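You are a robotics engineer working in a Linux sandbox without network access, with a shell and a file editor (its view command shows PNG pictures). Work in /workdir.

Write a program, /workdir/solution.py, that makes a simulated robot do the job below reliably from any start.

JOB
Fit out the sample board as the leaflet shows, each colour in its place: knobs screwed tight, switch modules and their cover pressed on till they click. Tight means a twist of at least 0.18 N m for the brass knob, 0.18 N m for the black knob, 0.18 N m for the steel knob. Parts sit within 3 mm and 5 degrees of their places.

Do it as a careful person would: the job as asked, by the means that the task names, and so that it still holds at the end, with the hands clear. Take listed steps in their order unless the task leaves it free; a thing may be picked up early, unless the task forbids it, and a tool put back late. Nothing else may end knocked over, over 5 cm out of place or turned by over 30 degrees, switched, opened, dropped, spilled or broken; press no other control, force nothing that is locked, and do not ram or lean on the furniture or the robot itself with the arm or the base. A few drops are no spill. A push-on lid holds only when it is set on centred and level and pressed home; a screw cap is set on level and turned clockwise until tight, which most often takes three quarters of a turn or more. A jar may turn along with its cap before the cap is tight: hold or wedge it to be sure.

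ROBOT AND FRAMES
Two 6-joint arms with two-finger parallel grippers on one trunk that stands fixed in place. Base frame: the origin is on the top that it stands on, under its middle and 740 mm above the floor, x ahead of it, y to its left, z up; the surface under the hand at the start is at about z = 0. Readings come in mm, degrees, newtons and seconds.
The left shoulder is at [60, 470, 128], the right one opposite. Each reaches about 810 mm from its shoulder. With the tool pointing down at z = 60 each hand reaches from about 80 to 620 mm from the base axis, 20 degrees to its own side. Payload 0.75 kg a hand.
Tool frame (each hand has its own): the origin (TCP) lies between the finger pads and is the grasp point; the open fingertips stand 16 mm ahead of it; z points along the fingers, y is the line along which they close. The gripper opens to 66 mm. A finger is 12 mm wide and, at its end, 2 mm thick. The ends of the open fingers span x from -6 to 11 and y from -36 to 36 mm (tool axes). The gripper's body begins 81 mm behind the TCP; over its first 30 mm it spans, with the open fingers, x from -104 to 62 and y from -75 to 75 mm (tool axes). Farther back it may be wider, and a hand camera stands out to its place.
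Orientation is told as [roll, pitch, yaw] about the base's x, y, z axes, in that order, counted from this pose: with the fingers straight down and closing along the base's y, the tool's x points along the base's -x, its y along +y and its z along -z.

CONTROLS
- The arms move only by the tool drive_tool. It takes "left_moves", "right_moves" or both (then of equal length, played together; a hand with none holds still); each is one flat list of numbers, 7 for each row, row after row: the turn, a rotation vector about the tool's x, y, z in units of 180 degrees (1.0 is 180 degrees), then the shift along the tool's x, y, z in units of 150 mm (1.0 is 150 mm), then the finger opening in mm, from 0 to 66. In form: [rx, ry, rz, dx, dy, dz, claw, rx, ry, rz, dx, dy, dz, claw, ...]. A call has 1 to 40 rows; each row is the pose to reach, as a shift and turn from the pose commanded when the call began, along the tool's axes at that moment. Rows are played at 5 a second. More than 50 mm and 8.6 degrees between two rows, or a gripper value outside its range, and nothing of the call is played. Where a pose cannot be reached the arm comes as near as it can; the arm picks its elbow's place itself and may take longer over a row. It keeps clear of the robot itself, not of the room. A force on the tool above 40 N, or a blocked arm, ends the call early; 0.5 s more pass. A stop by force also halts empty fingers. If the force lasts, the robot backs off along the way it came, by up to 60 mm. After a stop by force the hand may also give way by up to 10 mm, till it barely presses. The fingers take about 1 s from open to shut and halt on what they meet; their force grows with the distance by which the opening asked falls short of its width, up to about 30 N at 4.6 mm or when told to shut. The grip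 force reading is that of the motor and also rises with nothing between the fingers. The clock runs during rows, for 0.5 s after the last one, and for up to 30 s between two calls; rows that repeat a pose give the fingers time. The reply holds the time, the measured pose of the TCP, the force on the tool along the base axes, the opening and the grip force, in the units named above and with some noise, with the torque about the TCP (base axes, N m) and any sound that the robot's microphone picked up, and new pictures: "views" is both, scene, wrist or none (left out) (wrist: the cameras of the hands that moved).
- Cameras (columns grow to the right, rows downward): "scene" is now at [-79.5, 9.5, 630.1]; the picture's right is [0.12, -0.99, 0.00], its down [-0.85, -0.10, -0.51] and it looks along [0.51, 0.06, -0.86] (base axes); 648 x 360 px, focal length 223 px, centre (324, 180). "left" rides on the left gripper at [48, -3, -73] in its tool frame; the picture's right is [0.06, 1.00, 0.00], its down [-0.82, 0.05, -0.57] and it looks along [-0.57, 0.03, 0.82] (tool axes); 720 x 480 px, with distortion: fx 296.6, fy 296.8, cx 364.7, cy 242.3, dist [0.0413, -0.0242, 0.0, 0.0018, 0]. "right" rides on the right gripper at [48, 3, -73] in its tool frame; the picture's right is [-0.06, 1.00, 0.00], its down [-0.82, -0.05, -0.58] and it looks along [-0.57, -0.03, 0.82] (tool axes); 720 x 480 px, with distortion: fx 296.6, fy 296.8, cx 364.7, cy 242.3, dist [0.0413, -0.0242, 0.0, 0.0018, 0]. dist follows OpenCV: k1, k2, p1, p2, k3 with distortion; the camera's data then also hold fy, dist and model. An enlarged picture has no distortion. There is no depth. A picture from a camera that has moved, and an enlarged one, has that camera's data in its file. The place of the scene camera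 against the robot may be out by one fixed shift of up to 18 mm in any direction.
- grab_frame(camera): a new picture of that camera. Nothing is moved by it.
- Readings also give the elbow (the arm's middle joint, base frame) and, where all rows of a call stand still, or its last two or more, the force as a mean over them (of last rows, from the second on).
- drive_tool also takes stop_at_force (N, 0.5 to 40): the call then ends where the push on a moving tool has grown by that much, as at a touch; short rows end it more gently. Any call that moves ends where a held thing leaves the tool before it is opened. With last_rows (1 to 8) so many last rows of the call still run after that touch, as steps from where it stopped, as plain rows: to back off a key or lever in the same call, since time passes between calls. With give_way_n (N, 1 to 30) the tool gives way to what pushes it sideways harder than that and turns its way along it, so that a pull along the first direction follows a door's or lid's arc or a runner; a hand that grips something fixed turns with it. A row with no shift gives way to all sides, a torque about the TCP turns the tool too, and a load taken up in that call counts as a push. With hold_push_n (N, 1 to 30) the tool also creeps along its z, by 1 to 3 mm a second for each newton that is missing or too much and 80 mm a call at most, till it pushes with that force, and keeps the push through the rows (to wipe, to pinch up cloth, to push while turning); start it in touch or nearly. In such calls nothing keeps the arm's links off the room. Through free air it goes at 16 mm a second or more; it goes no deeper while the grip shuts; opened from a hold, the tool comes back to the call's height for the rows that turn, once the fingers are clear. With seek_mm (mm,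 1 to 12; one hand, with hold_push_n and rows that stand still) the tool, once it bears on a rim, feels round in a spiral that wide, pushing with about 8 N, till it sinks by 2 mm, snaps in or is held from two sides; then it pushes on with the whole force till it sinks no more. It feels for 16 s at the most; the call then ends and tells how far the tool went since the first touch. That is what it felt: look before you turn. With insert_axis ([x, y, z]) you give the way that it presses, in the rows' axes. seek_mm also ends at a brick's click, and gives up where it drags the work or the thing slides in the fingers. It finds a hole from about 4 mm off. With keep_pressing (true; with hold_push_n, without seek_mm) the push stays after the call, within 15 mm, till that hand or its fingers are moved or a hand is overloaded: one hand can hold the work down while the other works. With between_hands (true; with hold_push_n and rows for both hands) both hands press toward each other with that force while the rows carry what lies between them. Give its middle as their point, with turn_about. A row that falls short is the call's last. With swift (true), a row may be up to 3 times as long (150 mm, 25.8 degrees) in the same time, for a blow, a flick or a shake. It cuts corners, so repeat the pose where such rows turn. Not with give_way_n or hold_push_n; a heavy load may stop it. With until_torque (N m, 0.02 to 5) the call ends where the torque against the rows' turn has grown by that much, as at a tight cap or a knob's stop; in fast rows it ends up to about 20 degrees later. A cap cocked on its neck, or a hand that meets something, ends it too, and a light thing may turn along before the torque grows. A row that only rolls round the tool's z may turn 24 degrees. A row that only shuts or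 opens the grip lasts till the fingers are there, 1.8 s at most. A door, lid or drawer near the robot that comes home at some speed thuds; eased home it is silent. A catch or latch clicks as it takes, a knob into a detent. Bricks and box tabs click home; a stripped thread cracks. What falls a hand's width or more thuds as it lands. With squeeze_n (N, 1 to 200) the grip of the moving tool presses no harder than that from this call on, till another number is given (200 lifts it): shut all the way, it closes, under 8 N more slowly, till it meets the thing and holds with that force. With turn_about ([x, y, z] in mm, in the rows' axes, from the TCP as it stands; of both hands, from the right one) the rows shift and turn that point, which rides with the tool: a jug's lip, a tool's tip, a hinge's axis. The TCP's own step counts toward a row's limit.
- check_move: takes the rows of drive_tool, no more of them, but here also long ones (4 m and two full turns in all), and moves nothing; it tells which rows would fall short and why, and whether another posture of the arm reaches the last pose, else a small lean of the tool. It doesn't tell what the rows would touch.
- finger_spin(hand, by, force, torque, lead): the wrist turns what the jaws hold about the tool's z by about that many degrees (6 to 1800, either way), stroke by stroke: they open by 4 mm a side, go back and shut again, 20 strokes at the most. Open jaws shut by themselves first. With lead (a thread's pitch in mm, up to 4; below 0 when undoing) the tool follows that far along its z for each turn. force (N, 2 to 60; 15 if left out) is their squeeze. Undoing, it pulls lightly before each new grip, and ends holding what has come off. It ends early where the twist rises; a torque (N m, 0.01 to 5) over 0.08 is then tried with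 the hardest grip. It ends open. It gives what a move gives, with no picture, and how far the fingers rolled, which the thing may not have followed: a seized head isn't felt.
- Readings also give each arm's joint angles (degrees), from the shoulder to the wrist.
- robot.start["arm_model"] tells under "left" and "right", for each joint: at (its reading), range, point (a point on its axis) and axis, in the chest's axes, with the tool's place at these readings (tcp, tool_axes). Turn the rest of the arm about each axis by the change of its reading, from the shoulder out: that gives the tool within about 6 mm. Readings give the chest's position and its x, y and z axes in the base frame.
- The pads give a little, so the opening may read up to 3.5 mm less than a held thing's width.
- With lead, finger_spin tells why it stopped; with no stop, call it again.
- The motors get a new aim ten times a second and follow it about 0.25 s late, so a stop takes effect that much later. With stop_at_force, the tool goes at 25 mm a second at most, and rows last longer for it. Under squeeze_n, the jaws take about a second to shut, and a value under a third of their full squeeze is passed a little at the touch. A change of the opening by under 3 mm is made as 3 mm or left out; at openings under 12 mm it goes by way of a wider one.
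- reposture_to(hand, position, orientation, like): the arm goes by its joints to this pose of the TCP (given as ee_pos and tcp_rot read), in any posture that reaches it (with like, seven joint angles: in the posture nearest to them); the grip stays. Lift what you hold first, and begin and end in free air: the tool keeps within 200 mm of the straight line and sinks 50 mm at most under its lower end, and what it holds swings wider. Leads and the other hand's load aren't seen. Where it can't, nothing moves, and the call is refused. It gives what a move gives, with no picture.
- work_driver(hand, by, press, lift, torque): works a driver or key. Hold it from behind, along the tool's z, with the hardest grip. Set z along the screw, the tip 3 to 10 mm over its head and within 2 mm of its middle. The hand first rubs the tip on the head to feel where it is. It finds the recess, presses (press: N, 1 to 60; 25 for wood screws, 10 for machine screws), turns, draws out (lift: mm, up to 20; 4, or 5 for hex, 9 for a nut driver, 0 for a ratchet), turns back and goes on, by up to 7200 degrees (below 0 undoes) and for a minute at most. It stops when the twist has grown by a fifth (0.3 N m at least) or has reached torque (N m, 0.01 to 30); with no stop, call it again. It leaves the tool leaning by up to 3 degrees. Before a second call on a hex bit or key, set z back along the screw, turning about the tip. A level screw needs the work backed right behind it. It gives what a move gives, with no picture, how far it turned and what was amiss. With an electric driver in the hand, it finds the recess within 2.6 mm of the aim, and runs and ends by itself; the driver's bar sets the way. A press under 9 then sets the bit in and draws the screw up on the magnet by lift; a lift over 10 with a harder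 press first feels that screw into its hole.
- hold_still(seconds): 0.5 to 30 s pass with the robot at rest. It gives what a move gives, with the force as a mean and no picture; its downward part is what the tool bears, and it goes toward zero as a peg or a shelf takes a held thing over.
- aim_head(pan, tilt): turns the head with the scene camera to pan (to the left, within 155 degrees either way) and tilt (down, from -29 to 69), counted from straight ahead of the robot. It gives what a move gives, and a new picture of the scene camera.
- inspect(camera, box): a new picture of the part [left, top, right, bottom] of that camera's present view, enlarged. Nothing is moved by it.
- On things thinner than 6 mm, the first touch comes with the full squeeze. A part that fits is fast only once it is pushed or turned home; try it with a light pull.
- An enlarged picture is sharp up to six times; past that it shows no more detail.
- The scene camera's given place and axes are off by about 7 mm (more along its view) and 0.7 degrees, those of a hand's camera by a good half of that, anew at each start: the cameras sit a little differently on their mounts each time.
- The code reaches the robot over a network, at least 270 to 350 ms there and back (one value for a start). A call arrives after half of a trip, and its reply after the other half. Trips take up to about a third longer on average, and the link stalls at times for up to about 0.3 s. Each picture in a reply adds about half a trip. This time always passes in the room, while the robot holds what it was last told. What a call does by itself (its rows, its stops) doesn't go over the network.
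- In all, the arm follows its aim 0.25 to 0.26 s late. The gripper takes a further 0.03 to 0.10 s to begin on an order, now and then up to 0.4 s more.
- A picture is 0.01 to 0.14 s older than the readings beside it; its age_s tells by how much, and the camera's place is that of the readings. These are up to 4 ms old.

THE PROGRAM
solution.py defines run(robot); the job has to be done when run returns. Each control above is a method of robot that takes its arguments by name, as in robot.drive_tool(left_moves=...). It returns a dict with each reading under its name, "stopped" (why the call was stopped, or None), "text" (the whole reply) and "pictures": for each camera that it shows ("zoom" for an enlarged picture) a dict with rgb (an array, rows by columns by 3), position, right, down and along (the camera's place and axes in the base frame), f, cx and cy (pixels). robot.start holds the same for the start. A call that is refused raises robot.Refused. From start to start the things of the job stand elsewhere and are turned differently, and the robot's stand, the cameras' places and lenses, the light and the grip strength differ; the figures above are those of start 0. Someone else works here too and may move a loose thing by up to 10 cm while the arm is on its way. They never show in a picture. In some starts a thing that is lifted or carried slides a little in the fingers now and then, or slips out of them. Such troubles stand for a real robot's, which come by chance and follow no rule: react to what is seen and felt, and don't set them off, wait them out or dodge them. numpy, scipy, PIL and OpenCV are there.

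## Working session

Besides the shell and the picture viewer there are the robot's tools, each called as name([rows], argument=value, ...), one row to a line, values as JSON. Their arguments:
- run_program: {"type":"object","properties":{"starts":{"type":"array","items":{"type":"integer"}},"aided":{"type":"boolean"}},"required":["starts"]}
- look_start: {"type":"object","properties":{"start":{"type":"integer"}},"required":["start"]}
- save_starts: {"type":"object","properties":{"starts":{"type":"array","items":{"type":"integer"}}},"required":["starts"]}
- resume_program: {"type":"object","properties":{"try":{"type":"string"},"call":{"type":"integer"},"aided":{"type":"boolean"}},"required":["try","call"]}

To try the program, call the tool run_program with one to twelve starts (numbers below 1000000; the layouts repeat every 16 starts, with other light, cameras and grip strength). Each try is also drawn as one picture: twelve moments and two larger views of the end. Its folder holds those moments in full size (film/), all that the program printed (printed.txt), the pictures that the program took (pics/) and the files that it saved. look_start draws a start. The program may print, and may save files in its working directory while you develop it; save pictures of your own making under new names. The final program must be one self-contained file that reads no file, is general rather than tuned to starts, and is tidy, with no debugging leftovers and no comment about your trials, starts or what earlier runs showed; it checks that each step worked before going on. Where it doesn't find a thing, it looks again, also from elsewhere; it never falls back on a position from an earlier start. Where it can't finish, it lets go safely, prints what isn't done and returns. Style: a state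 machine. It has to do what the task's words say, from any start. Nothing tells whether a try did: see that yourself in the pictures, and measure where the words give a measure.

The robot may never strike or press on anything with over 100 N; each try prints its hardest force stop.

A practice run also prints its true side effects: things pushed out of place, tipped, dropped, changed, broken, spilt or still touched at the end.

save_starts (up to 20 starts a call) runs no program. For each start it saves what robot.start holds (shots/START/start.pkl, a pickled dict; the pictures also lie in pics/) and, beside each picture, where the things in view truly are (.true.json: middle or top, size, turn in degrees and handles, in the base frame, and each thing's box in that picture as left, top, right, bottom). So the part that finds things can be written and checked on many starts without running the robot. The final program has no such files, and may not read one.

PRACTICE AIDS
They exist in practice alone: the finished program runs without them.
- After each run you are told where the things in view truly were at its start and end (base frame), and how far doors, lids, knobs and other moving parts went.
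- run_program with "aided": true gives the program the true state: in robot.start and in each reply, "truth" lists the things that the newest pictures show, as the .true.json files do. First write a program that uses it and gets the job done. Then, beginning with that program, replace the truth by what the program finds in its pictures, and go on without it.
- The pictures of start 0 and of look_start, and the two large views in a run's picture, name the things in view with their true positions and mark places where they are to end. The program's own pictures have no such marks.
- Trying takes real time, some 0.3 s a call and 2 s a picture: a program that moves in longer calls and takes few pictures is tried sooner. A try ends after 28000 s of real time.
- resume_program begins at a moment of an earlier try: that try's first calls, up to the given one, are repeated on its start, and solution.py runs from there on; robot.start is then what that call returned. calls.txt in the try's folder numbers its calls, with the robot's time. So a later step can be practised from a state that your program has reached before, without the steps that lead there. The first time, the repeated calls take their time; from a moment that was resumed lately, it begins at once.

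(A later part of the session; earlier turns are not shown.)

```bash
cd /workdir && sed -n 420,900p solution.py
```

```text
            points = placed.point + (moves[chosen, :3] @ pose[:3, :3].T)[:, None]
            scores[chosen] = (sample(view.ridges(blur), view.pixels(points)) * double).sum(2).mean(1)
    return scores


def search(view, edges, pose, moves, blur, keep=3, blocks=(), bonus=0.0):
    """The best few poses among pose @ move that differ from each other."""
    scores = edge_scores(view, edges, pose, moves, blur, blocks) + bonus
    radius = np.linalg.norm(edges.point[:, :2], axis=1).mean()
    spots = moves * [1, 1, 0.3, math.radians(radius)]
    apart = 2.5 * blur * np.linalg.norm(pose[:3, 3] - view.eye) / view.focal[0]
    best = []
    while len(best) < keep and scores.max() > -9:
        index = scores.argmax()
        best.append(pose @ planar(*moves[index]))
        scores[np.linalg.norm(spots - spots[index], axis=1) < apart] = -9
    return best


def match(view, edges, reach):
    """Looks across each edge point for the picture's edge. Gives its pixel, the way across, and if one was found."""
    at, along, across = view.normals(edges)
    steps = np.arange(-reach - 1.5, reach + 1.6, 0.5)
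    line_pixels = at[:, None] + across[:, None] * steps[:, None]
    profile = np.mean([sample(view.smooth, line_pixels + side * along[:, None]) for side in (-3, -1.5, 0, 1.5, 3)], 0)
    change = profile[:, 2:] - profile[:, :-2]
    level = profile.mean((1, 2))[:, None] + 40
    warmth = (profile[..., 0] - profile[..., 2]) / (profile.sum(2) + 60)
    responses = [np.linalg.norm(change, axis=2) / level, 1.7 * change.mean(2) / level, -1.7 * change.mean(2) / level,
                 3.0 * (warmth[:, :-2] - warmth[:, 2:])]
    response = np.choose(edges.contrast[:, None], responses)
    steps = steps[1:-1]
    before, peak, after = response[:, :-2], response[:, 1:-1], response[:, 2:]
    merit = np.sqrt(np.clip(peak, 0, 0.5)) * np.exp(-0.5 * (steps[1:-1] / reach) ** 2)
    merit *= (peak >= before) & (peak >= after) & (peak > 0.025)
    rows, index = np.arange(len(at)), merit.argmax(1)
    a, b, c = before[rows, index], peak[rows, index], after[rows, index]
    step = steps[1:-1][index] + 0.25 * np.clip((a - c) / np.minimum(a - 2 * b + c, -1e-9), -2, 2)
    return at + across * step[:, None], across, merit[rows, index] > 0, b


class Fit:
    """A fitted pose; support is the share of the visible edge points that the picture bears out."""

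    def __init__(self, pose, support=0.0, count=0, information=None, strength=0.0):
        self.pose, self.support, self.count, self.strength = pose, support, count, strength
        self.information = np.zeros((6, 6)) if information is None else information

    def spread(self, sigma):
        return np.sqrt(np.diag(np.linalg.inv(self.information + np.diag(1 / np.square(sigma)))))


def refine(views, edges, pose, prior, sigma, reaches=(5, 3, 2, 1.5), blocks=()):
    """Pulls the edges (one set, or a list with a set for each view) onto the pictures.

    sigma tells how far, in its own axes, the pose may be from prior.
    """
    stiffness = np.diag(1 / np.square(sigma))
    for reach in reaches:
        pairs = []
        for view, shown in zip(views, edges if isinstance(edges, list) else [edges] * len(views)):
            placed = shown.moved(pose)
            seen = view.visible(placed, blocks)
            if seen.any():
                pairs.append((view, shown.only(seen), *match(view, placed.only(seen), reach)))
        if not pairs or sum(pair[4].sum() for pair in pairs) < 8:
            return Fit(pose)
        found, strength = (np.concatenate([pair[i] for pair in pairs]) for i in (4, 5))
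        variance = np.concatenate([point_variance(pair[0], pair[1], pose) for pair in pairs])

        def errors(trial):
            return np.concatenate([((view.pixels(carry(trial, part.point)) - at) * across).sum(1)
                                   for view, part, at, across, _, _ in pairs])

        error = errors(pose)
        slope = np.stack([(errors(pose @ twist(0.05 * axis)) - error) / 0.05 for axis in np.eye(6)], 1)
        drift, step = untwist(inverse(prior) @ pose), np.zeros(6)
        for width in (reach, reach / 2, reach / 3, reach / 3):
            weight = found / variance / (1 + ((error + slope @ step) / max(width, 0.7)) ** 2)
            information = slope.T @ (slope * weight[:, None])
            step = -np.linalg.solve(information + stiffness, slope.T @ (weight * error) + stiffness @ drift)
        pose = pose @ twist(step)
    slack = np.concatenate([slack_pixels(pair[0], pair[1], pose) for pair in pairs])
    good = found & (np.abs(error + slope @ step) < 1.0 + slack)
    return Fit(pose, good.mean(), good.sum(), information, (good * np.sqrt(np.clip(strength, 0, 0.3) / 0.3)).mean())


def slack_pixels(view, edges, pose):
    return edges.slack * view.focal[0] / np.linalg.norm(carry(pose, edges.point) - view.eye, axis=1)


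def point_variance(view, edges, pose):
    """Points of one edge err together, so a long edge counts for less than the sum of its points."""
    return 0.25 + np.bincount(edges.group)[edges.group] * (0.04 + slack_pixels(view, edges, pose) ** 2)


def locate(view, edges, prior, sigma, moves, blur, blocks=(), keep=3):
    """A wide search followed by a fine fit."""
    reaches = (2 * blur, 1.3 * blur, 3, 2, 1.5)
    fits = [refine([view], edges, pose, prior, sigma, reaches, blocks)
            for pose in search(view, edges, prior, moves, blur, keep, blocks)]
    return max(fits, key=lambda fit: fit.strength)


# ---------------------------------------------------------------------------------------------
# Finding things on the table
# ---------------------------------------------------------------------------------------------

class TableMap:
    """The table as seen from straight above, pieced together from views. Rows run along x, columns along y."""

    STEP = 2.0
    LEVEL = 20.0

    def __init__(self, views, x_range=(-90, 760), y_range=(-620, 620), blocks=()):
        self.views = views
        self.corner = np.array([x_range[0], y_range[0]], float)
        xs, ys = np.arange(*x_range, self.STEP), np.arange(*y_range, self.STEP)
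        self.points = grid(xs, ys, [self.LEVEL]).reshape(len(xs), len(ys), 3)
        total, weights, first = 0.0, 1e-6, None
        for view in views:
            at = view.pixels(self.points)
            inside = cv2.distanceTransform(view.open.astype(np.uint8), cv2.DIST_L2, 3)
            weight = np.minimum(sample(inside, at), 25)
            for block in blocks:
                weight *= ~block.hides(view.eye, self.points.reshape(-1, 3)).reshape(weight.shape)
            colour = sample(view.smooth, at) + 6
            if first is None:
                first = colour, weight
            shared = (weight > 0) & (first[1] > 0) & (first[0].max(2) < 220)
            if shared.sum() > 500:
                colour = colour * np.median(first[0][shared] / colour[shared], 0)
            weight = weight * (view.focal[0] / views[0].focal[0]) ** 4
            total, weights = total + colour * weight[..., None], weights + weight
        self.valid = weights > 0.5
        self.rgb = np.maximum(total / weights[..., None], 1).astype(np.float32)
        self.tone = self.tone_against_table()

    def tone_against_table(self):
        """Lightness, redness and blueness as log ratios to the bare table nearby."""
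        log = np.log(self.rgb)
        tone = np.dstack([log.mean(2), log[..., 0] - log[..., 1], log[..., 2] - log[..., 1]])
        middle = self.valid & (np.abs(self.points[..., 1]) < 520) & (np.abs(self.points[..., 0] - 300) < 330)
        table = np.broadcast_to(np.median(tone[middle if middle.any() else self.valid], 0), tone.shape)
        size = tone.shape[1::-1]
        for width in (0.25, 0.18):
            bare = (self.valid & (np.abs(tone - table) < [width, 0.04, 0.04]).all(2))[..., None]
            stack = np.dstack([np.where(bare, tone, 0) + 0.02 * table, bare + 0.02]).astype(np.float32)
            stack = cv2.GaussianBlur(cv2.resize(stack, None, fx=0.2, fy=0.2, interpolation=cv2.INTER_AREA), (0, 0), 3)
            stack = cv2.resize(stack, size, interpolation=cv2.INTER_LINEAR)
            table = stack[..., :3] / stack[..., 3:]
        return np.where(self.valid[..., None], tone - table, 0).astype(np.float32)

    def at(self, image, points):
        return sample(image, ((points[..., :2] - self.corner) / self.STEP)[..., ::-1])


def stencil(value_at, radius, yaw, step):
    """A square kernel that holds value_at(x, y) of a thing turned by yaw."""
    steps = span(radius, step)
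    local = carry(planar(0, 0, 0, -yaw), grid(steps, steps, [0.0]))
    return value_at(local[:, 0], local[:, 1]).reshape(len(steps), -1).astype(np.float32)


def within(x, y, length, width):
    return (np.abs(x) <= length / 2) & (np.abs(y) <= width / 2)


def board_pattern(x, y):
    """Positive on the board's dark face, negative in its pockets and around it."""
    face = within(x, y, *BOARD_SIZE[:2])
    for column in COLUMNS:
        face &= ~within(x - STONE_ROW, y - column, 52, 52) & ~within(x - DOOR_ROW, y - column, 100, 54)
    rest = within(x, y, BOARD_SIZE[0] + 50, BOARD_SIZE[1] + 50) & ~face
    return face / face.sum() - rest / rest.sum()


def find_board(table, edges, sigma, blocks=()):
    light, red, blue = np.moveaxis(table.tone, 2, 0)
    navy = (np.clip(-light / 0.25, 0, 1) * np.clip((blue - red) / 0.15, 0, 1))[::2, ::2]
    best = (-1, None)
    for yaw in np.arange(-180, 180, 4.0):
        score = cv2.filter2D(navy, -1, stencil(board_pattern, 245, yaw, 2 * table.STEP), borderType=cv2.BORDER_CONSTANT)
        row, column = np.unravel_index(score.argmax(), score.shape)
        if score.max() > best[0]:
            best = score.max(), planar(*table.points[2 * row, 2 * column, :2], 0, yaw)
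    overview, close = table.views[0], table.views[1:]
    guess = best[1]
    moves = grid(span(21, 3), span(21, 3), span(2 * sigma[2], 8), span(3, 1.5))
    rough = [refine(close, edges, pose, guess, sigma, (9, 6, 4, 3, 2, 1.5), blocks)
             for pose in search(overview, edges, guess, moves, 1.3, 4)]
    return max(rough, key=lambda fit: fit.strength)


def find_leaflet(views, last):
    sigma = [30, 30, 2, 0.3, 0.7, 5]
    if last is not None:
        fit = refine(views[:1], LEAFLET_EDGES, last, last, sigma, (3, 2, 1.5))
        if fit.support > 0.55:
            return levelled(fit.pose, 0)
    poses = search(views[0], LEAFLET_EDGES, shift(520), grid(span(200, 7), span(210, 7), [0], span(15, 3)), 1.3, 6)
    fit = max((refine(views[:1], LEAFLET_EDGES, pose, pose, sigma, (4, 3, 2, 1.5)) for pose in poses),
              key=lambda found: found.strength)
    return levelled(fit.pose, 0) if fit.support > 0.45 else last


def ramp(value, zero, one):
    return np.clip((value - zero) / (one - zero), 0, 1)


def colour_maps(tone):
    """How well each spot of a table map answers to each finish, from 0 to 1."""
    light, red, blue = np.moveaxis(tone, 2, 0)
    grey = ramp(np.abs(red), 0.11, 0.06) * ramp(np.abs(blue + 0.015), 0.11, 0.07)
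    yellow = ramp(-blue, 0.06, 0.11) * ramp(red, -0.07, -0.01) * ramp(red + blue, 0.09, 0.03)
    disc = cv2.getStructuringElement(cv2.MORPH_ELLIPSE, (7, 7))
    upper = cv2.morphologyEx(cv2.morphologyEx(light, cv2.MORPH_CLOSE, disc), cv2.MORPH_OPEN, disc)
    lower = cv2.morphologyEx(cv2.morphologyEx(light, cv2.MORPH_OPEN, disc), cv2.MORPH_CLOSE, disc)
    around = cv2.medianBlur(np.clip(128 + 80 * light, 0, 255).astype(np.uint8), 31) / 80 - 1.6
    maps = {
        "white": grey * ramp(light, 0.15, 0.38),
        "speckled": ramp(np.hypot(red, blue), 0.3, 0.12) * ramp(upper - lower, 0.08, 0.2),
        "tan": yellow * ramp(light, 0.0, 0.15),
        "gold": yellow,
        "pink": ramp(red, 0.11, 0.18) * ramp(red + blue, 0.0, 0.06) * ramp(light, -0.1, 0.1),
        "blue": ramp(blue - red, 0.06, 0.12) * ramp(light, 0.05, 0.2),
        "green": ramp(-red, 0.06, 0.12) * ramp(-blue, 0.0, 0.05) * ramp(light, -0.5, -0.25),
        "black": ramp(np.minimum(around, 0) - light, 0.2, 0.5) * ramp(red - blue, 0.3, 0.15) * ramp(red, -0.4, -0.25),
    }
    return {name: image.astype(np.float32) for name, image in maps.items()}


def footprint(shape, x, y, margin):
    if shape is KNOB:
        return np.hypot(x, y) <= 12.5 + margin
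    return within(x, y, *(shape.size[:2] + 2 * margin))


def face_pattern(shape):
    """Positive on a part's top face, negative on a band around it."""
    def value_at(x, y):
        face, band = footprint(shape, x, y, -1.5), footprint(shape, x, y, 10) & ~footprint(shape, x, y, 2.5)
        if shape is COVER:
            face &= ~within(x, y, 78, 31)
        return face / face.sum() - band / band.sum()
    return value_at


def colour_scores(table, likeness, bare, part, pose, moves):
    """How much better a part at pose @ move answers to its finish than what lies just outside its silhouette."""
    eye, shape, scores = table.views[0].eye, part.shape, np.zeros(len(moves))
    speckled = part.finish == "speckled"
    local = grid(span(shape.size[0] / 2 + 36, 3), span(shape.size[1] / 2 + 36, 3), [shape.height])
    against = likeness * np.where(bare, 1, 0.4).astype(np.float32)
    for yaw in np.unique(moves[:, 3]):
        chosen, turned = moves[:, 3] == yaw, pose @ planar(0, 0, 0, yaw)
        points, block = carry(turned, local), Block(turned, shape.size)
        beyond = eye + 1.5 * (points - eye)
        band = block.hides(eye, beyond, 8.0) & ~block.hides(eye, beyond, 2.0)
        face = block.hides(eye, beyond, -1.0) if speckled else face_pattern(shape)(*local.T[:2]) > 0
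        spots = eye + (points - eye) * (eye[2] - table.LEVEL) / (eye[2] - points[:, 2:])
        steps = (moves[chosen, :3] @ pose[:3, :3].T)[:, None]
        scores[chosen] = (np.sqrt(table.at(likeness, spots[face][::2] + steps).mean(1))
                          - 1.3 * table.at(against, spots[band] + steps).mean(1))
    return scores


class Sighting:
    def __init__(self, part, pose, score):
        self.part, self.pose, self.score = part, pose, score

    def overlaps(self, other, eye):
        top = self.pose[:3, 3] + self.part.shape.height * UP
        return Block(other.pose, other.part.shape.size).hides(eye, (eye + 1.5 * (top - eye))[None], 5.0)[0]


def candidates(table, likeness, shape, count, floor):
    """The best few places on a table map for a shape of some finish that lies at the height floor."""
    radius = math.hypot(*shape.size[:2]) / 2 + 14
    yaws = np.arange(0, min(shape.period, 180) or 1, 7.5)
    scores = np.stack([cv2.filter2D(likeness, -1, stencil(face_pattern(shape), radius, yaw, table.STEP))
                       for yaw in yaws])
    score, eye, found = scores.max(0), table.views[0].eye, []
    while len(found) < count and score.max() > 0.12:
        row, column = np.unravel_index(score.argmax(), score.shape)
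        spot = table.points[row, column]
        top = eye + (spot - eye) * (eye[2] - floor - shape.height) / (eye[2] - spot[2])
        found.append(planar(top[0], top[1], floor, yaws[scores[:, row, column].argmax()]))
        score[np.linalg.norm(table.points - spot, axis=2) < 0.8 * shape.size[1]] = 0
    return found


def face_hole(views, pose):
    """Turns a door's pose by half a turn if its hole is at the other end."""
    def darkness(door):
        middle = grid(span(1.5, 1), span(1.5, 1), [18.0]) + [HOLE_X, 0, 0]
        around = circle(HOLE_X, 18, 7.5, 16, (0, 1), (0, 1)).point
        seeing = [view for view in views if view.shows(carry(door, around)).all()]
        if not seeing:
            return 0.1
        view = max(seeing, key=lambda one: one.focal[0])
        inner, outer = (sample(view.smooth, view.pixels(carry(door, points))).mean(1) for points in (middle, around))
        return 1 - inner.min() / max(np.median(outer), 1)
    return max((pose, pose @ planar(0, 0, 0, 180)), key=darkness)


def clear_of_robot(table):
    flat = table.points[..., :2]
    allowed = table.valid & (np.linalg.norm(flat - POLE, axis=2) > 62) & (np.abs(flat[..., 1]) < 590)
    for shoulder in SHOULDERS.values():
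        allowed &= np.linalg.norm(flat - shoulder, axis=2) > 125
        allowed &= ~((flat[..., 0] < 70) & (np.abs(flat[..., 1] - 1.1 * shoulder[1]) < 130))
    return allowed & ~((flat[..., 0] < 20) & (np.abs(flat[..., 1]) < 50))


def sharpest(views, point):
    """The view that shows a point largest and farthest from its border."""
    def merit(view):
        at = view.pixels(point)
        return view.focal[0] * min(at.min(), (view.rgb.shape[1::-1] - at).min(), 60)
    return max(views, key=merit)


def sight_parts(table, parts, masks, solids, floor=0.0):
    """Finds parts that stand at the height floor. Blocks in masks are blanked out; no part can be inside solids."""
    eye, points = table.views[0].eye, table.points.reshape(-1, 3)
    blank, bare = np.zeros(len(points), bool), clear_of_robot(table).ravel()
    for block in masks:
        blank |= block.hides(eye, eye + 1.5 * (points - eye), 1.5) & (block.distance(points) < 40)
    for block in solids:
        bare &= ~block.hides(eye, eye + 1.035 * (points - eye), 0.0)
    blank, bare = blank.reshape(table.valid.shape), (bare & ~blank).reshape(table.valid.shape)
    maps, offers, cache = colour_maps(table.tone), [], {}
    for part in parts:
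        key = part.finish, part.shape
        if key not in cache:
            cache[key] = matches(table, maps[part.finish] * ~blank, bare, part, floor)
        offers += [Sighting(part, pose, score) for pose, score in cache[key]
                   if all(block.distance(pose[:3, 3] + 3 * UP) > 0.3 * part.shape.size[1] for block in solids)]
    taken = {}
    for offer in sorted(offers, key=lambda one: -one.score):
        if offer.score > 0.85 and offer.part not in taken and not any(
                offer.overlaps(other, eye) or other.overlaps(offer, eye) for other in taken.values()):
            if offer.part.shape is DOOR:
                offer.pose = face_hole(table.views, offer.pose)
            taken[offer.part] = offer
    return taken


def matches(table, likeness, bare, part, floor):
    """Poses and scores of the things on a table map that look most like a part."""
    shape, found = part.shape, []
    moves = grid(span(14, 2), span(14, 2), [0], span(15, 5) if shape.period else [0])
    for rough in candidates(table, likeness * bare, shape, 5 if part.finish == "white" else 3, floor):
        view = sharpest(table.views, rough[:3, 3])
        blur = max(1.0, round(1.3 * view.focal[0] / np.linalg.norm(rough[:3, 3] - view.eye), 1))
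        bonus = 0.7 * colour_scores(table, likeness, bare, part, rough, moves)
        for pose in search(view, shape.edges, rough, moves, blur, 2, bonus=bonus):
            fit = refine([view], shape.edges, pose, pose, [2, 2, 0.5, 0.3, 0.3, 4], (2 * blur, 2, 1.5))
            score = colour_scores(table, likeness, bare, part, fit.pose, np.zeros((1, 4)))[0] + 0.5 * fit.strength
            found.append((levelled(fit.pose, floor), score))
    return found


# ---------------------------------------------------------------------------------------------
# Finding a part that has fallen and may lie anyhow
# ---------------------------------------------------------------------------------------------

class Relief:
    """How high the known things reach round a spot."""

    REACH = 130

    def __init__(self, spot, board, blocks):
        self.corner = spot[:2] - self.REACH
        steps = np.arange(2 * self.REACH + 1.0)
        ground = grid(steps + self.corner[0], steps + self.corner[1], [0.0])
        x, y, _ = carry(inverse(board), ground).T
        height = BOARD_TOP * within(x, y, *BOARD_SIZE[:2])
        for column in COLUMNS:
            height[within(x - STONE_ROW, y - column, 52, 52) | within(x - DOOR_ROW, y - column, 102, 58)] = POCKET_FLOOR
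        for block in blocks:
            if block.distance(spot) < 1.5 * self.REACH:
                height = np.maximum(height, 200 * (1 - block.entry(ground + 200 * UP, ground, 0.0)))
        self.height = height.reshape(len(steps), -1).astype(np.float32)

    def at(self, points):
        return sample(self.height, (points[..., :2] - self.corner)[..., ::-1])

    def along_sight(self, eye, point, above):
        """Where the line from eye through point comes within some height of what lies under it."""
        levels = np.arange(100, -1, -1.0)[:, None]
        ray = eye + (point - eye) * (eye[2] - levels) / (eye[2] - point[2])
        return ray[np.argmax(ray[:, 2] <= self.at(ray) + above)]


def resting_poses(shape, tumble, relief, spot):
    """The poses in which a part that has made a tumble can lie near a spot, flat or propped up on something."""
    flat = shape.size[0] > 45
    reach, step = (32, 4) if shape.size[0] > 90 else (21, 3)
    places = spot * [1, 1, 0] + grid(span(reach, step), span(reach, step), [0])
    slopes = [np.eye(4)] + [turn_z(way) @ turn_y(angle) @ turn_z(-way) for angle in range(7, 43 if flat else 22, 7)
                            for way in range(0, 360, 30 if flat else 60)]
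    upright = abs(tumble[2, 2]) > 0.99
    hull, poses = (shape.hull - shape.middle[:3, 3]) * [0.92, 0.92, 1], []
    for yaw in np.arange(0, (min(shape.period, 180) or 1) if upright else 360, 7.5 if flat else 15):
        turns = np.array([slope @ turn_z(yaw) @ tumble for slope in slopes])
        points = hull @ turns[:, :3, :3].transpose(0, 2, 1)
        heights = (relief.at(points[:, None] + places[:, None]) - points[:, None, :, 2]).max(-1)
        chosen = heights < heights.min(0) + 0.3
        chosen[0] |= heights[0] < heights.min(0) + 8
        slope, place = np.nonzero(chosen)
        found = turns[slope]
        found[:, :3, 3] = places[place] + heights[slope, place, None] * UP
        poses.append(found @ inverse(shape.middle))
    return np.concatenate(poses)


def blackness(views, part, poses):
    """For a black part, whose edges are faint on the board: how dark the pictures are where it would be."""
    if part.finish != "black":
        return np.zeros(len(poses))
    points = grid([-4, 4], [-4, 4], [15, 22]) @ poses[:, :3, :3].transpose(0, 2, 1)
    shades = [sample(view.smooth, view.pixels(points + poses[:, None, :3, 3])).max(2) for view in views]
    return -0.3 * np.log(np.clip(shades, 20, 70) + 10).mean((0, 2))


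def pose_scores(views, part, poses, blur_mm):
    """How well a part fits the pictures at each of many poses."""
    edges = part.wire.only(np.arange(0, len(part.wire.point), 1 + len(part.wire.point) // 110))
    back, places = poses[:, :3, :3].transpose(0, 2, 1), poses[:, None, :3, 3]
    points, along = edges.point @ back + places, edges.along @ back
    scores = len(views) * blackness(views, part, poses)
    for view in views:
        seen = edges.facing((view.eye - places) @ poses[:, :3, :3])
        at = view.pixels(points)
        u, v = np.moveaxis(unit(view.pixels(points + 0.3 * along) - at), 2, 0)
        scale = view.focal[0] / np.linalg.norm(places.mean(0) - view.eye)
        ridges = sample(view.ridges(round(max(1.0, blur_mm * scale), 1)), at)
        scores += ((ridges[..., 0] * (v * v - u * u) - ridges[..., 1] * 2 * u * v) * seen).sum(1) / (seen.sum(1) + 5)
    return scores


def best_apart(poses, scores, hull, count, apart):
    """The best poses among those whose hulls differ from each other's."""
    order = np.argsort(-scores)[:1500]
    points = hull @ poses[order, :3, :3].transpose(0, 2, 1) + poses[order, None, :3, 3]
    marks = np.hstack([points.mean(1), points.min(1), points.max(1)])
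    kept, free = [], np.ones(len(order), bool)
    while free.any() and len(kept) < count:
        kept.append(free.argmax())
        free &= np.abs(marks - marks[kept[-1]]).max(1) > apart
    return poses[order[kept]]


def climb(views, part, poses, scores):
    """Improves the best of some poses by random nudges that grow finer; gives the few best that are left."""
    shape, chance = part.shape, np.random.default_rng(0)
    for count, size in ((60, 3.5), (60, 2.6), (40, 2.0), (24, 1.5), (12, 1.1), (8, 0.8)):
        sigma = size * np.repeat([0.8, math.degrees(2.6 / np.linalg.norm(shape.size))], 3)
        nudges = [shape.middle @ twist(nudge) @ inverse(shape.middle) for nudge in chance.normal(0, sigma, (90, 6))]
        trials = best_apart(poses, scores, shape.hull, count, 1.5 * size)[:, None] @ np.array([np.eye(4)] + nudges)
        scores = pose_scores(views, part, trials.reshape(-1, 4, 4), min(size, 2.5)).reshape(len(trials), -1)
        poses, scores = trials[np.arange(len(trials)), scores.argmax(1)], scores.max(1)
    return best_apart(poses, scores, shape.hull, 4, 2.0)


def fit_fallen(views, part, relief, spot, blocks, place):
    """The pose, upright or not, that best explains what several views show about a spot.

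    A pose counts for less if nothing bears the part there, and for a little more if it is level or in its place.
    """
    shape, fits = part.shape, []
    slacks = [part.wire.moved(np.eye(4), 1.2 if view.dist is None else 0.4) for view in views]
    core = (shape.hull - shape.middle[:3, 3]) * [0.8, 0.8, 1]
    for tumble in [np.eye(4)] + shape.tumbles:
        poses = resting_poses(shape, tumble, relief, spot)
        scores = np.concatenate([pose_scores(views, part, some, 2.5)
                                 for some in np.array_split(poses, 1 + len(poses) // 3000)])
        starts = [(pose, 6) for pose in climb(views, part, poses, scores)]
        middle = starts[0][0] @ shape.middle
```

```bash
cd /workdir && sed -n 900,1400p solution.py
```

```text
        middle = starts[0][0] @ shape.middle
        starts += [(levelled(middle @ flip, middle[2, 3]) @ flip @ inverse(shape.middle), 0.5)
                   for flip in (np.eye(4), FLIP) if tilt_of(middle @ flip) < 25]
        for pose, lean in starts:
            fit = refine(views, slacks, pose, pose, [3, 3, 3, lean, lean, 6], (4, 3, 2, 1.5), blocks)
            hull = carry(fit.pose @ shape.middle, core)
            gap = (hull[:, 2] - relief.at(hull)).min()
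            fit.strength *= min(1.0, fit.count / 140)
            fit.strength += 0.03 * (abs(wrap(tilt_of(fit.pose), 180)) < 4) - 0.04 * max(0.0, -gap - 2.5, gap - 4)
            fits.append(fit)
    if np.linalg.norm(place[:2, 3] - spot[:2]) < 40:
        fits.append(refine(views, slacks, place, place, [0.7, 0.7, 3, 0.7, 0.7, 0.7], (8, 5, 3, 2, 1.5), blocks))
        fits[-1].strength += 0.05 if fits[-1].support > 0.75 else -1
    return max(fits, key=lambda fit: fit.strength + blackness(views, part, fit.pose[None])[0])


def behind(table, blocks, margin):
    """The part of a table map that the blocks fill in its picture."""
    eye, points = table.views[0].eye, table.points.reshape(-1, 3)
    filled = np.zeros(len(points), bool)
    for block in blocks:
        filled |= block.hides(eye, eye + 1.04 * (points - eye), margin)
    return filled.reshape(table.valid.shape)


def likeliest(table, parts, pose):
    """Which of some parts of one shape has the colour that a table map shows at a pose."""
    maps, spot = colour_maps(table.tone), behind(table, [Block(pose, parts[0].shape.size)], -3.0)
    return max(parts, key=lambda part: maps[part.finish][spot].sum())


def odd_spots(table, before, part, on_board, explained):
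    """Spots of a table map where there is something that nothing known explains, the likeliest for a part first.

    On the table that is whatever differs from the bare top, and on the board what has changed since before.
    """
    odd = ramp((np.abs(table.tone) / [0.25, 0.06, 0.06]).max(2), 0.6, 1.3)
    change = np.zeros_like(odd)
    if before is not None:
        ratio = cv2.GaussianBlur(np.log((table.rgb + 12) / (before.rgb + 12)), (0, 0), 0.7)
        change = ramp(np.abs(ratio - np.median(ratio[table.valid], 0)).max(2), 0.08, 0.25)
    likeness = colour_maps(table.tone)[part.finish]
    weight = np.where(behind(table, on_board, 3.0), change * (0.8 + 0.4 * likeness),
                      np.maximum(odd, likeness) * (0.3 + 0.5 * change + 0.4 * likeness))
    reach = np.min([np.linalg.norm(table.points[..., :2] - shoulder, axis=2) for shoulder in SHOULDERS.values()], 0)
    weight *= clear_of_robot(table) & ~behind(table, explained, 5.0) & (reach < 690)
    score = cv2.GaussianBlur(weight.astype(np.float32), (0, 0), 0.3 * part.shape.size[:2].mean() / table.STEP)
    favour = 1.0
    if part.last_seen is not None:
        favour = 0.5 + np.exp(-np.linalg.norm(table.points[..., :2] - part.last_seen[:2, 3], axis=2) / 120)
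    spots, peaks = [], (score == cv2.dilate(score, np.ones((15, 15), np.uint8))) & (score > 0.12)
    for point in table.points[peaks][np.argsort(-(score * favour)[peaks])]:
        if all(np.linalg.norm(point - spot) > 30 for spot in spots):
            spots.append(point)
    return spots


# ---------------------------------------------------------------------------------------------
# The parts
# ---------------------------------------------------------------------------------------------

TOPPLED = 50.0


class Part:
    """A part, its place in the board's frame, and what is known of where it is."""

    def __init__(self, name, shape, finish, x, y, z):
        self.name, self.shape, self.finish = name, shape, finish
        self.edges, self.wire = (KNOB_OUTLINE, KNOB_SILHOUETTE) if finish == "black" else (shape.edges, shape.wire)
        self.place = shift(x, y, z)
        self.pose = self.last_seen = None
        self.placed = self.examined = self.fastened = self.done = False
        self.failures, self.rests, self.astray = 0, 0, False

    def edges_at(self, pose):
        return self.edges if tilt_of(pose) < TOPPLED else self.wire

    def lose(self, pose):
        """Notes that the part may lie anyhow, somewhere about pose."""
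        self.pose, self.last_seen, self.astray = None, pose, True
        self.placed = self.examined = self.fastened = self.done = False


def parts_in_order():
    """The parts in the order of the leaflet's steps, each with its place."""
    stones = zip(("marble", "granite", "limestone", "terrazzo"), ("white", "speckled", "tan", "pink"), COLUMNS)
    knobs = zip(("brass", "black", "steel"), ("gold", "black", "white"), COLUMNS)
    return ([Part(f"{name} sample", STONE, finish, STONE_ROW, y, POCKET_FLOOR) for name, finish, y in stones]
            + [Part(f"{finish} door", DOOR, finish, DOOR_ROW, y, POCKET_FLOOR)
               for finish, y in zip(("blue", "white", "green"), COLUMNS)]
            + [Part(f"{name} knob", KNOB, finish, DOOR_ROW + HOLE_X, y, POCKET_FLOOR + DOOR.height)
               for name, finish, y in knobs]
            + [Part(f"{name} switch module", MODULE, "white", DOOR_ROW + side * MODULE_PITCH / 2, COLUMNS[3],
                    FRAME_TOP - 15) for name, side in (("far", 1), ("near", -1))]
            + [Part("switch cover", COVER, "gold", DOOR_ROW, COLUMNS[3], BOARD_TOP)])


# ---------------------------------------------------------------------------------------------
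# The hand's own shape
# ---------------------------------------------------------------------------------------------

FINGERTIP = 16.0
WIDE_OPEN = 66.0


def on_finger(points, opening, side):
    """Points of a finger, given with y outward from its pad, in the hand's frame."""
    return (np.array(points, float) + [0, opening / 2, 0]) * [1, side, 1]


def finger_edges(opening):
    """The outline of both fingers as the hand's camera sees it."""
    outline = [((4.52, 0, 16.07), (-1.69, -0.06, 15.93), (0, 0, 1)),
               ((-1.97, -0.14, 15.95), (-14.98, 3.56, -19.93), (-1, -1, 0)),
               ((7.99, 1.81, 15.29), (13.34, 13.91, -11.51), (0.5, 1, 0.5))]
    return Edges.join([line(*on_finger([start, end], opening, side), np.multiply(out, [1, side, 1]), -UP, -UP, 0.9,
                            DARK_INSIDE, 0.9) for side in (-1, 1) for start, end, out in outline])


def mask_fingers(view, hand, opening):
    """Marks the part of a hand camera's picture that its fingers fill."""
    outline = [(-18.3, 4.5, -29), (-2, 0, 16), (4.5, 0, 16), (8, 2, 16), (15.3, 18.2, -20), (16, 22, -27)]
    cover = np.zeros(view.open.shape, np.uint8)
    for side in (-1, 1):
        at = view.pixels(carry(hand, on_finger(outline, opening, side)))
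        far = [at[-1] + [side * 900, 0], at[-1] + [side * 900, 900], at[0] + 2 * (at[0] - at[1])]
        cv2.fillPoly(cover, [np.vstack([at, far]).round().astype(np.int32)], 1)
    view.open *= 1 - cv2.dilate(cover, np.ones((11, 11), np.uint8))


def fit_mount(pictures, openings, nominal):
    """Where the camera truly sits on the hand, from pictures of the empty fingers."""
    views = [View(picture, nominal) for picture in pictures]
    edges, moves = [finger_edges(opening) for opening in openings], grid(span(9, .6), span(9, .6), span(14, 1), [0])
    bonus = sum(edge_scores(view, shown, np.eye(4), moves, 3.0) for view, shown in zip(views[1:], edges[1:]))
    fit = max((refine(views, edges, pose, np.eye(4), [6, 6, 8, 0.25, 0.25, 0.25], (8, 5, 3, 2, 1.5))
               for pose in search(views[0], edges[0], np.eye(4), moves, 3.0, 4, bonus=bonus)),
              key=lambda found: found.strength)
    return inverse(fit.pose) @ nominal, fit.support


def finger_points(opening):
    sections = [(16, -2, 5, 2), (8, -5, 8, 5), (0, -8, 10, 9), (-10, -12, 12, 14), (-22, -16, 15, 22),
                (-40, -22, 22, 40), (-60, -25, 25, 42)]
    corners = [(x, y, z) for z, low, high, thick in sections for x in (low, high) for y in (0, thick)]
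    return np.vstack([on_finger(corners, opening, side) for side in (-1, 1)])


BODY_POINTS = np.vstack([grid(np.linspace(-104, 62, 6), np.linspace(-75, 75, 5), [-81, -111]),
                         grid([-104, -20, 70], [-60, 0, 60], [-150]), grid([35, 70], [-22, 22], [-62])])


PINCH = shift(z=FINGERTIP - 3) @ turn_x(90)


def fit_held(view, edges, hand, pose, turning):
    """Fits a part between the fingers. It can only have slid along the pads and turned about the closing line."""
    pivot = hand @ PINCH
    inside = inverse(pivot) @ pose
    edges, slides = edges.moved(inside), (span(9, 0.8), np.arange(-3, 10, 1.5), [0])
    fit = refine([view], edges, pivot, pivot, [0.6, 0.6, 0.3, 0.3, 0.3, 0.5], (3, 2, 1.5))
    for most in (12, 36) if turning else (0,):
        if most < 20 or fit.support < 0.65:
            sigma = [4, 4, 0.3, 0.3, 0.3, 0.2 + most / 3]
            slid = locate(view, edges, pivot, sigma, grid(*slides, span(most, 2)), 2.0, keep=6)
            fit = slid if slid.strength > fit.strength + 0.06 else fit
    fit.pose = fit.pose @ inside
    return fit


# ---------------------------------------------------------------------------------------------
# The arms
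# ---------------------------------------------------------------------------------------------

class Setback(Exception):
    """A step did not work out."""


class Link:
    """The robot, with its newest readings and the number of clicks that it has heard."""

    def __init__(self, robot):
        self.robot, self.last, self.clicks = robot, robot.start, 0

    def call(self, name, **arguments):
        try:
            reply = getattr(self.robot, name)(**arguments)
        except self.robot.Refused as refusal:
            raise Setback(f"{name} was refused: {refusal}") from refusal
        if "left_ee_pos" in reply:
            self.last = reply
        self.clicks += any(word in str(reply.get("heard")) for word in ("snap", "click"))
        return reply


class Arm:
    """One arm. Joint values are those that the motors report; hand poses are the true ones on the table.

    The joints are soft and stick, so each is aimed beyond its goal by what friction and weight hold back.
    """

    UPPER, BEND, FOREARM, WRIST, SHOULDER_HEIGHT = 305.92, 11.22, 300.0, 199.75, 128.0
    LOWEST = np.array([-170, -100, 18, -80, -100, -170])
    HIGHEST = np.array([170, 66, 170, 80, 122, 170])
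    STIFFNESS = np.array([3900, 3900, 4500, 1400, 1400, 700])  # N mm for each degree
    CLOSE_ENOUGH = np.array([0.02, 0.03, 0.03, 0.12, 0.12, 0.2])
    LEARNING = np.array([0.7, 0.7, 0.7, 0.3, 0.3, 0.4])

    def __init__(self, link, side):
        self.link, self.side = link, side
        self.sign = 1 if side == "left" else -1
        self.shoulder = np.r_[SHOULDERS[side], self.SHOULDER_HEIGHT]
        self.nominal_mount = inverse(self.reading) @ camera_pose(link.last["pictures"][side])
        self.mount = self.nominal_mount
        self.set_errors(np.zeros(18))
        self.aim, self.way, self.trim = self.joints, np.ones(6), np.zeros((2, 6))
        self.claw = WIDE_OPEN
        self.load = self.held = self.width = None
        self.lost_aim, self.parked = True, False

    # Kinematics

    def set_errors(self, errors):
        self.errors, self.base, self.tool = errors, twist(errors[6:12]), twist(errors[12:18])

    def chain(self, joints):
        """Pose of the tool, and places of elbow and wrist, of an ideal arm."""
        swing, upper, lower = np.radians([joints[0], joints[1] + self.BEND, joints[1] + joints[2]])
        ahead = np.array([math.cos(swing), math.sin(swing), 0])
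        elbow = self.shoulder + self.UPPER * (ahead * math.sin(upper) + UP * math.cos(upper))
        wrist = elbow + self.FOREARM * (ahead * math.sin(lower) + UP * math.cos(lower))
        pose = (turn_z(joints[0]) @ turn_y(joints[1] + joints[2]) @ turn_z(joints[3]) @ turn_y(joints[4])
                @ turn_z(joints[5]))
        pose[:3, 3] = wrist + self.WRIST * pose[:3, 2]
        return pose, elbow, wrist

    def fold(self, radius, height):
        """Shoulder and elbow angles that bring the wrist there, or as near as it gets."""
        cosine = (radius ** 2 + height ** 2 - self.UPPER ** 2 - self.FOREARM ** 2) / (2 * self.UPPER * self.FOREARM)
        bend = math.acos(np.clip(cosine, -1, 1))
        upper = math.atan2(radius, height) - math.atan2(math.sin(bend), self.UPPER / self.FOREARM + math.cos(bend))
        return math.degrees(upper) - self.BEND, math.degrees(bend) + self.BEND

    def unchain(self, pose):
        x, y, z = pose[:3, 3] - self.WRIST * pose[:3, 2] - self.shoulder
        swing, (shoulder, elbow) = math.degrees(math.atan2(y, x)), self.fold(math.hypot(x, y), z)
        rest = (turn_z(swing) @ turn_y(shoulder + elbow))[:3, :3].T @ pose[:3, :3]
        return np.r_[swing, shoulder, elbow, np.degrees([math.atan2(rest[1, 2], rest[0, 2]), math.acos(rest[2, 2]),
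                                                         math.atan2(rest[2, 1], -rest[2, 0])])]

    def hand_at(self, joints):
        return self.base @ self.chain(joints + self.errors[:6])[0] @ self.tool

    def solve(self, hand):
        """The joint values for a pose of the hand, or None if it is out of reach."""
        ideal = self.unchain(inverse(self.base) @ hand @ inverse(self.tool))
        joints = ideal - self.errors[:6]
        joints[5] = wrap(joints[5])
        inside = (joints >= self.LOWEST).all() and (joints <= self.HIGHEST).all() and ideal[2] > self.BEND + 5
        return joints if inside else None

    def wrist_room(self, joints):
        """How far the joints of the wrist are from their ends."""
        return np.minimum(joints - self.LOWEST, self.HIGHEST - joints)[3:].min()

    def need(self, hand):
        joints = self.solve(hand)
        if joints is None:
            raise Setback(f"a pose is out of the {self.side} hand's reach")
        return joints

    def to_polar(self, joints):
        x, y, z = self.chain(joints)[2] - self.shoulder
        return np.array([joints[0], math.hypot(x, y), z, joints[3], joints[1] + joints[2] + joints[4], joints[5]])

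    def from_polar(self, polar):
        shoulder, elbow = self.fold(polar[1], polar[2])
        return np.array([polar[0], shoulder, elbow, polar[3], polar[4] - shoulder - elbow, polar[5]])

    # Readings

    @property
    def reading(self):
        last = self.link.last
        turn = Rotation.from_euler("xyz", last[self.side + "_tcp_rot"], degrees=True).as_matrix()
        return frame(turn, last[self.side + "_ee_pos"]) @ FLIP

    @property
    def joints(self):
        return self.unchain(self.reading)

    @property
    def hand(self):
        return self.hand_at(self.joints)

    @property
    def opening(self):
        return self.link.last[self.side + "_gripper_width"]

    @property
    def resistance(self):
        """The torque against a clockwise turn of the hand, in N m."""
        return -float(np.dot(self.link.last[self.side + "_ft_torque"], self.reading[:3, 2]))

    @property
    def force(self):
        return np.array(self.link.last[self.side + "_contact_force"])

    def holds(self, width):
        return abs(self.opening - width + 1.2) < 3.5

    def picture(self):
        return self.link.call("grab_frame", camera=self.side)["pictures"][self.side]

    def look(self):
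        self.play([self.aim] * 2)
        view = View(self.picture(), self.hand @ self.mount)
        mask_fingers(view, self.hand, self.opening)
        return view

    # Moving

    def lead(self, joints, way):
        """How far ahead of each joint its aim has to be while it turns one way or the other."""
        reach = self.to_polar(joints)[1] / 1000
        rising = np.array([0.3, 0.14 - 0.97 * reach, -0.1, 0.12, 0.14, 0.33]) + self.trim[0]
        falling = np.array([-0.3, 0.57 - 5.17 * reach, -1.1, -0.12, -0.14, -0.33]) + self.trim[1]
        return np.where(way > 0, rising, np.where(way < 0, falling, (rising + falling) / 2))

    def flex(self, joints, force):
        """The further lead that makes the hand push with a force, given along the base axes."""
        here = self.chain(joints)[0][:3, 3]
        levers = np.array([self.chain(joints + 0.01 * axis)[0][:3, 3] - here for axis in np.eye(6)]) * 100
        return np.degrees(levers @ force) / self.STIFFNESS

    def rows(self, aims):
        origin = inverse(self.chain(self.aim)[0])
        moves = np.array([untwist(origin @ self.chain(aim)[0]) for aim in aims])
        return np.c_[moves[:, 3:] / 180, moves[:, :3] / 150, np.full(len(moves), self.claw)]

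    def send(self, control, rows, **options):
        return self.link.call(control, **{self.side + "_moves": rows.ravel().tolist()}, **options)

    def play(self, aims, **options):
        """Sends aims to the motors, cut into rows that the robot accepts."""
        steps = [self.aim]
        for aim in aims:
            move, change = offset(self.chain(aim)[0], self.chain(steps[-1])[0]), np.abs(aim - steps[-1])
            turn = max(np.linalg.norm(move[3:]), change[5]) / (8 if change[:5].any() or options else 20)
            steps += list(np.linspace(steps[-1], aim, 2 + int(max(np.linalg.norm(move[:3]) / 45, turn)))[1:])
        self.parked = False
        for chunk in np.array_split(steps[1:], 1 + (len(steps) - 2) // 40):
            reply = self.send("drive_tool", self.rows(chunk), views="none", **options)
            self.aim = chunk[-1]
            trouble = reply["stopped"] or ("out of reach" in reply["text"] and "a row fell short")
            if trouble:
                self.forget_aim()
                if options and "torque" in trouble:
                    break
                raise Setback(f"the {self.side} arm was stopped: {trouble}")
        if self.load is not None and not self.holds(self.width):
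            raise Setback(f"the {self.load.name} slipped out")
        return reply

    def roll(self, angle, rest=0, **options):
        """Turns the last joint alone, clockwise as seen from behind the hand."""
        self.way[5] = np.sign(angle)
        return self.play([self.aim + [0, 0, 0, 0, 0, angle]] * (1 + rest), **options)

    def relax(self):
        """Stops pushing, pulling and twisting."""
        self.play([self.joints + self.lead(self.joints, np.zeros(6))])

    def forget_aim(self):
        """After a move that the robot ended or steered itself, the aim is known only roughly."""
        self.aim, self.lost_aim = self.joints + self.lead(self.joints, np.zeros(6)), True

    def restore_aim(self):
        """Makes the aim known again by naming a pose outright. Needs free air."""
        if self.lost_aim:
            self.aim = self.joints + self.lead(self.joints, np.zeros(6))
            self.reposture(self.aim, like=self.link.last[self.side + "_joint angles"])

    def reposture(self, joints, **options):
        pose = self.chain(joints)[0]
        angles = Rotation.from_matrix((pose @ FLIP)[:3, :3]).as_euler("xyz", degrees=True)
        reply = self.link.call("reposture_to", hand=self.side, position=pose[:3, 3].tolist(),
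                               orientation=angles.tolist(), **options)
        self.aim, self.lost_aim = joints, False
        if reply["stopped"]:
            self.forget_aim()
            raise Setback(f"the {self.side} arm was stopped: {reply['stopped']}")

    def follow(self, path, push=0.0, rest=2, learn=True):
        """Runs through a path of joint values, pushing down with some force."""
        aims, before = [], self.joints
        moved = np.zeros(6, bool)
        for joints in path:
            turning = np.abs(joints - before) > self.CLOSE_ENOUGH
            self.way = np.where(turning, np.sign(joints - before), self.way)
            before, moved = np.where(turning, joints, before), moved | turning
            aim = joints + self.lead(joints, self.way)
            aims.append(aim + self.flex(joints, -push * UP) if push else np.where(moved, aim, self.aim))
        reply = self.play(aims + aims[-1:] * rest)
        if learn and not push:
            change = self.LEARNING * moved * np.clip(path[-1] - self.joints, -1, 1)
            self.trim = np.clip(self.trim + [change * (self.way > 0), change * (self.way < 0)], -2, 2)
        return reply

    def glide(self, start, end, pace):
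        """A path that starts and ends gently and covers pace mm a row at most."""
        first, last = self.to_polar(start), self.to_polar(end)
        change = np.abs(last - first)
        length = math.hypot(math.radians(change[0]) * max(first[1], last[1]), *change[1:3]) + 3 * change[3:5].sum()
        turn = abs(last[5] - first[5] - last[0] + first[0]) + change[3:5].sum()
        count = int(max(length / pace, turn / 7)) + 2
        speeds = np.minimum(np.minimum(np.arange(count) + 1, count - np.arange(count)), 2.5)
        return [self.from_polar(first + share * (last - first)) for share in np.cumsum(speeds) / speeds.sum()]

    def move(self, hand, pace=12.0, **options):
        return self.follow(self.glide(self.joints, self.need(hand), pace), **options)

    def within_reach(self, hand):
        """That pose, or one drawn in toward the shoulder just as far as it takes."""
        inward = unit(self.shoulder - hand[:3, 3]) * [1, 1, 0]
        for distance in range(0, 240, 4):
            joints = self.solve(shift(*(distance * inward)) @ hand)
            if joints is not None and joints[2] > self.LOWEST[2] + 2:
                return shift(*(distance * inward)) @ hand
        return hand

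    def settle(self, hand, within_mm, within_degrees=1.0, tries=4, sag=None):
        """Corrects the hand's pose by the readings until the fingertips are close enough to where they belong."""
        tips = shift(z=FINGERTIP + 8)
        for attempt in range(tries + 1):
            error = offset(self.hand @ tips, hand @ tips)
            if (math.hypot(*error[:2]) < within_mm and abs(error[2]) < (sag or within_mm)
                    and np.abs(error[3:]).max() < within_degrees):
                return True
            if attempt < tries:
                self.move(hand, 8.0)
        return False

    def grip(self, opening, rows=4):
        self.claw = float(np.clip(opening, 0, WIDE_OPEN))
        return self.play([self.aim] * rows)

    # Keeping clear

    def gaps(self, path, blocks, opening=None, load=None):
        """For each block, how near the fingers with their load come to it, and how near the rest of the arm."""
        front = finger_points(self.claw if opening is None else opening)
        if load is not None:
            front = np.vstack([front, load])
        hands = [self.hand_at(joints) for joints in path]
        forearms = np.vstack([np.linspace(*self.chain(joints)[1:], 8) for joints in path])
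        front, body = (np.vstack([carry(hand, points) for hand in hands]) for points in (front, BODY_POINTS))
        return np.array([[block.distance(front).min(),
                          min(block.distance(body).min(), block.distance(forearms).min() - 45)] for block in blocks])

    def load_points(self):
        if self.load is None:
            return None
        length, width, height = self.load.shape.size
        return carry(self.held, grid(np.linspace(-length / 2, length / 2, 2 + int(length / 14)),
                                     np.linspace(-width / 2, width / 2, 2 + int(width / 14)), [0, height]))

    def travel(self, end, blocks):
        """Goes to the joint values end on the lowest route that keeps clear of the blocks."""
        start, load = self.joints, self.load_points()
        wanted = np.minimum(np.minimum(self.gaps([start], blocks, load=load), self.gaps([end], blocks, load=load)) - 2,
                            [16, 25])
        first, last = self.to_polar(start), self.to_polar(end)
        best = None
        routes = grid([0, 40, 80, 130, 190], [0, 10, 25, 45, 80, 130])
        for drawn_in, rise in [(None, None), *routes[np.argsort(routes @ [1, 1 if load is None else 4])]]:
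            stops = [start]
            for polar in () if rise is None else (first, last):
                level = max(first[2], last[2]) + rise
                radius = min(polar[1], max(first[1], last[1]) - drawn_in, math.sqrt(600 ** 2 - level ** 2))
                stops.append(self.from_polar(np.r_[polar[0], max(radius, min(polar[1], 230)), level, polar[3:]]))
            stops.append(end)
            legs = [(a, b) for a, b in zip(stops, stops[1:]) if np.abs(a - b).max() > 0.05] or [(start, end)]
            probe = [joints for a, b in legs for joints in self.glide(a, b, 15)]
            short = (wanted - self.gaps(probe, blocks, load=load)).max()
            if best is None or short < best[0]:
                best = short, legs
            if short <= 0:
                break
        if best[0] > 12:
            raise Setback(f"no clear route for the {self.side} hand")
        pace = 34 if load is None else 24
        self.follow([joints for a, b in best[1] for joints in self.glide(a, b, pace)])

    def accepts(self, hands):
        """Whether the robot finds the arm clear of its own body at these poses, with a little room to spare."""
        around = [self.solve(shift(x, y) @ hand) for hand in hands for x, y in grid([-4, 4], [-4, 4])]
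        way = self.glide(self.joints, self.need(hands[0]), 80)
        rows = self.rows(way[::1 + len(way) // 24] + [joints for joints in around if joints is not None])
        for before, turn in zip(rows[:, :3], rows[1:, :3]):
```

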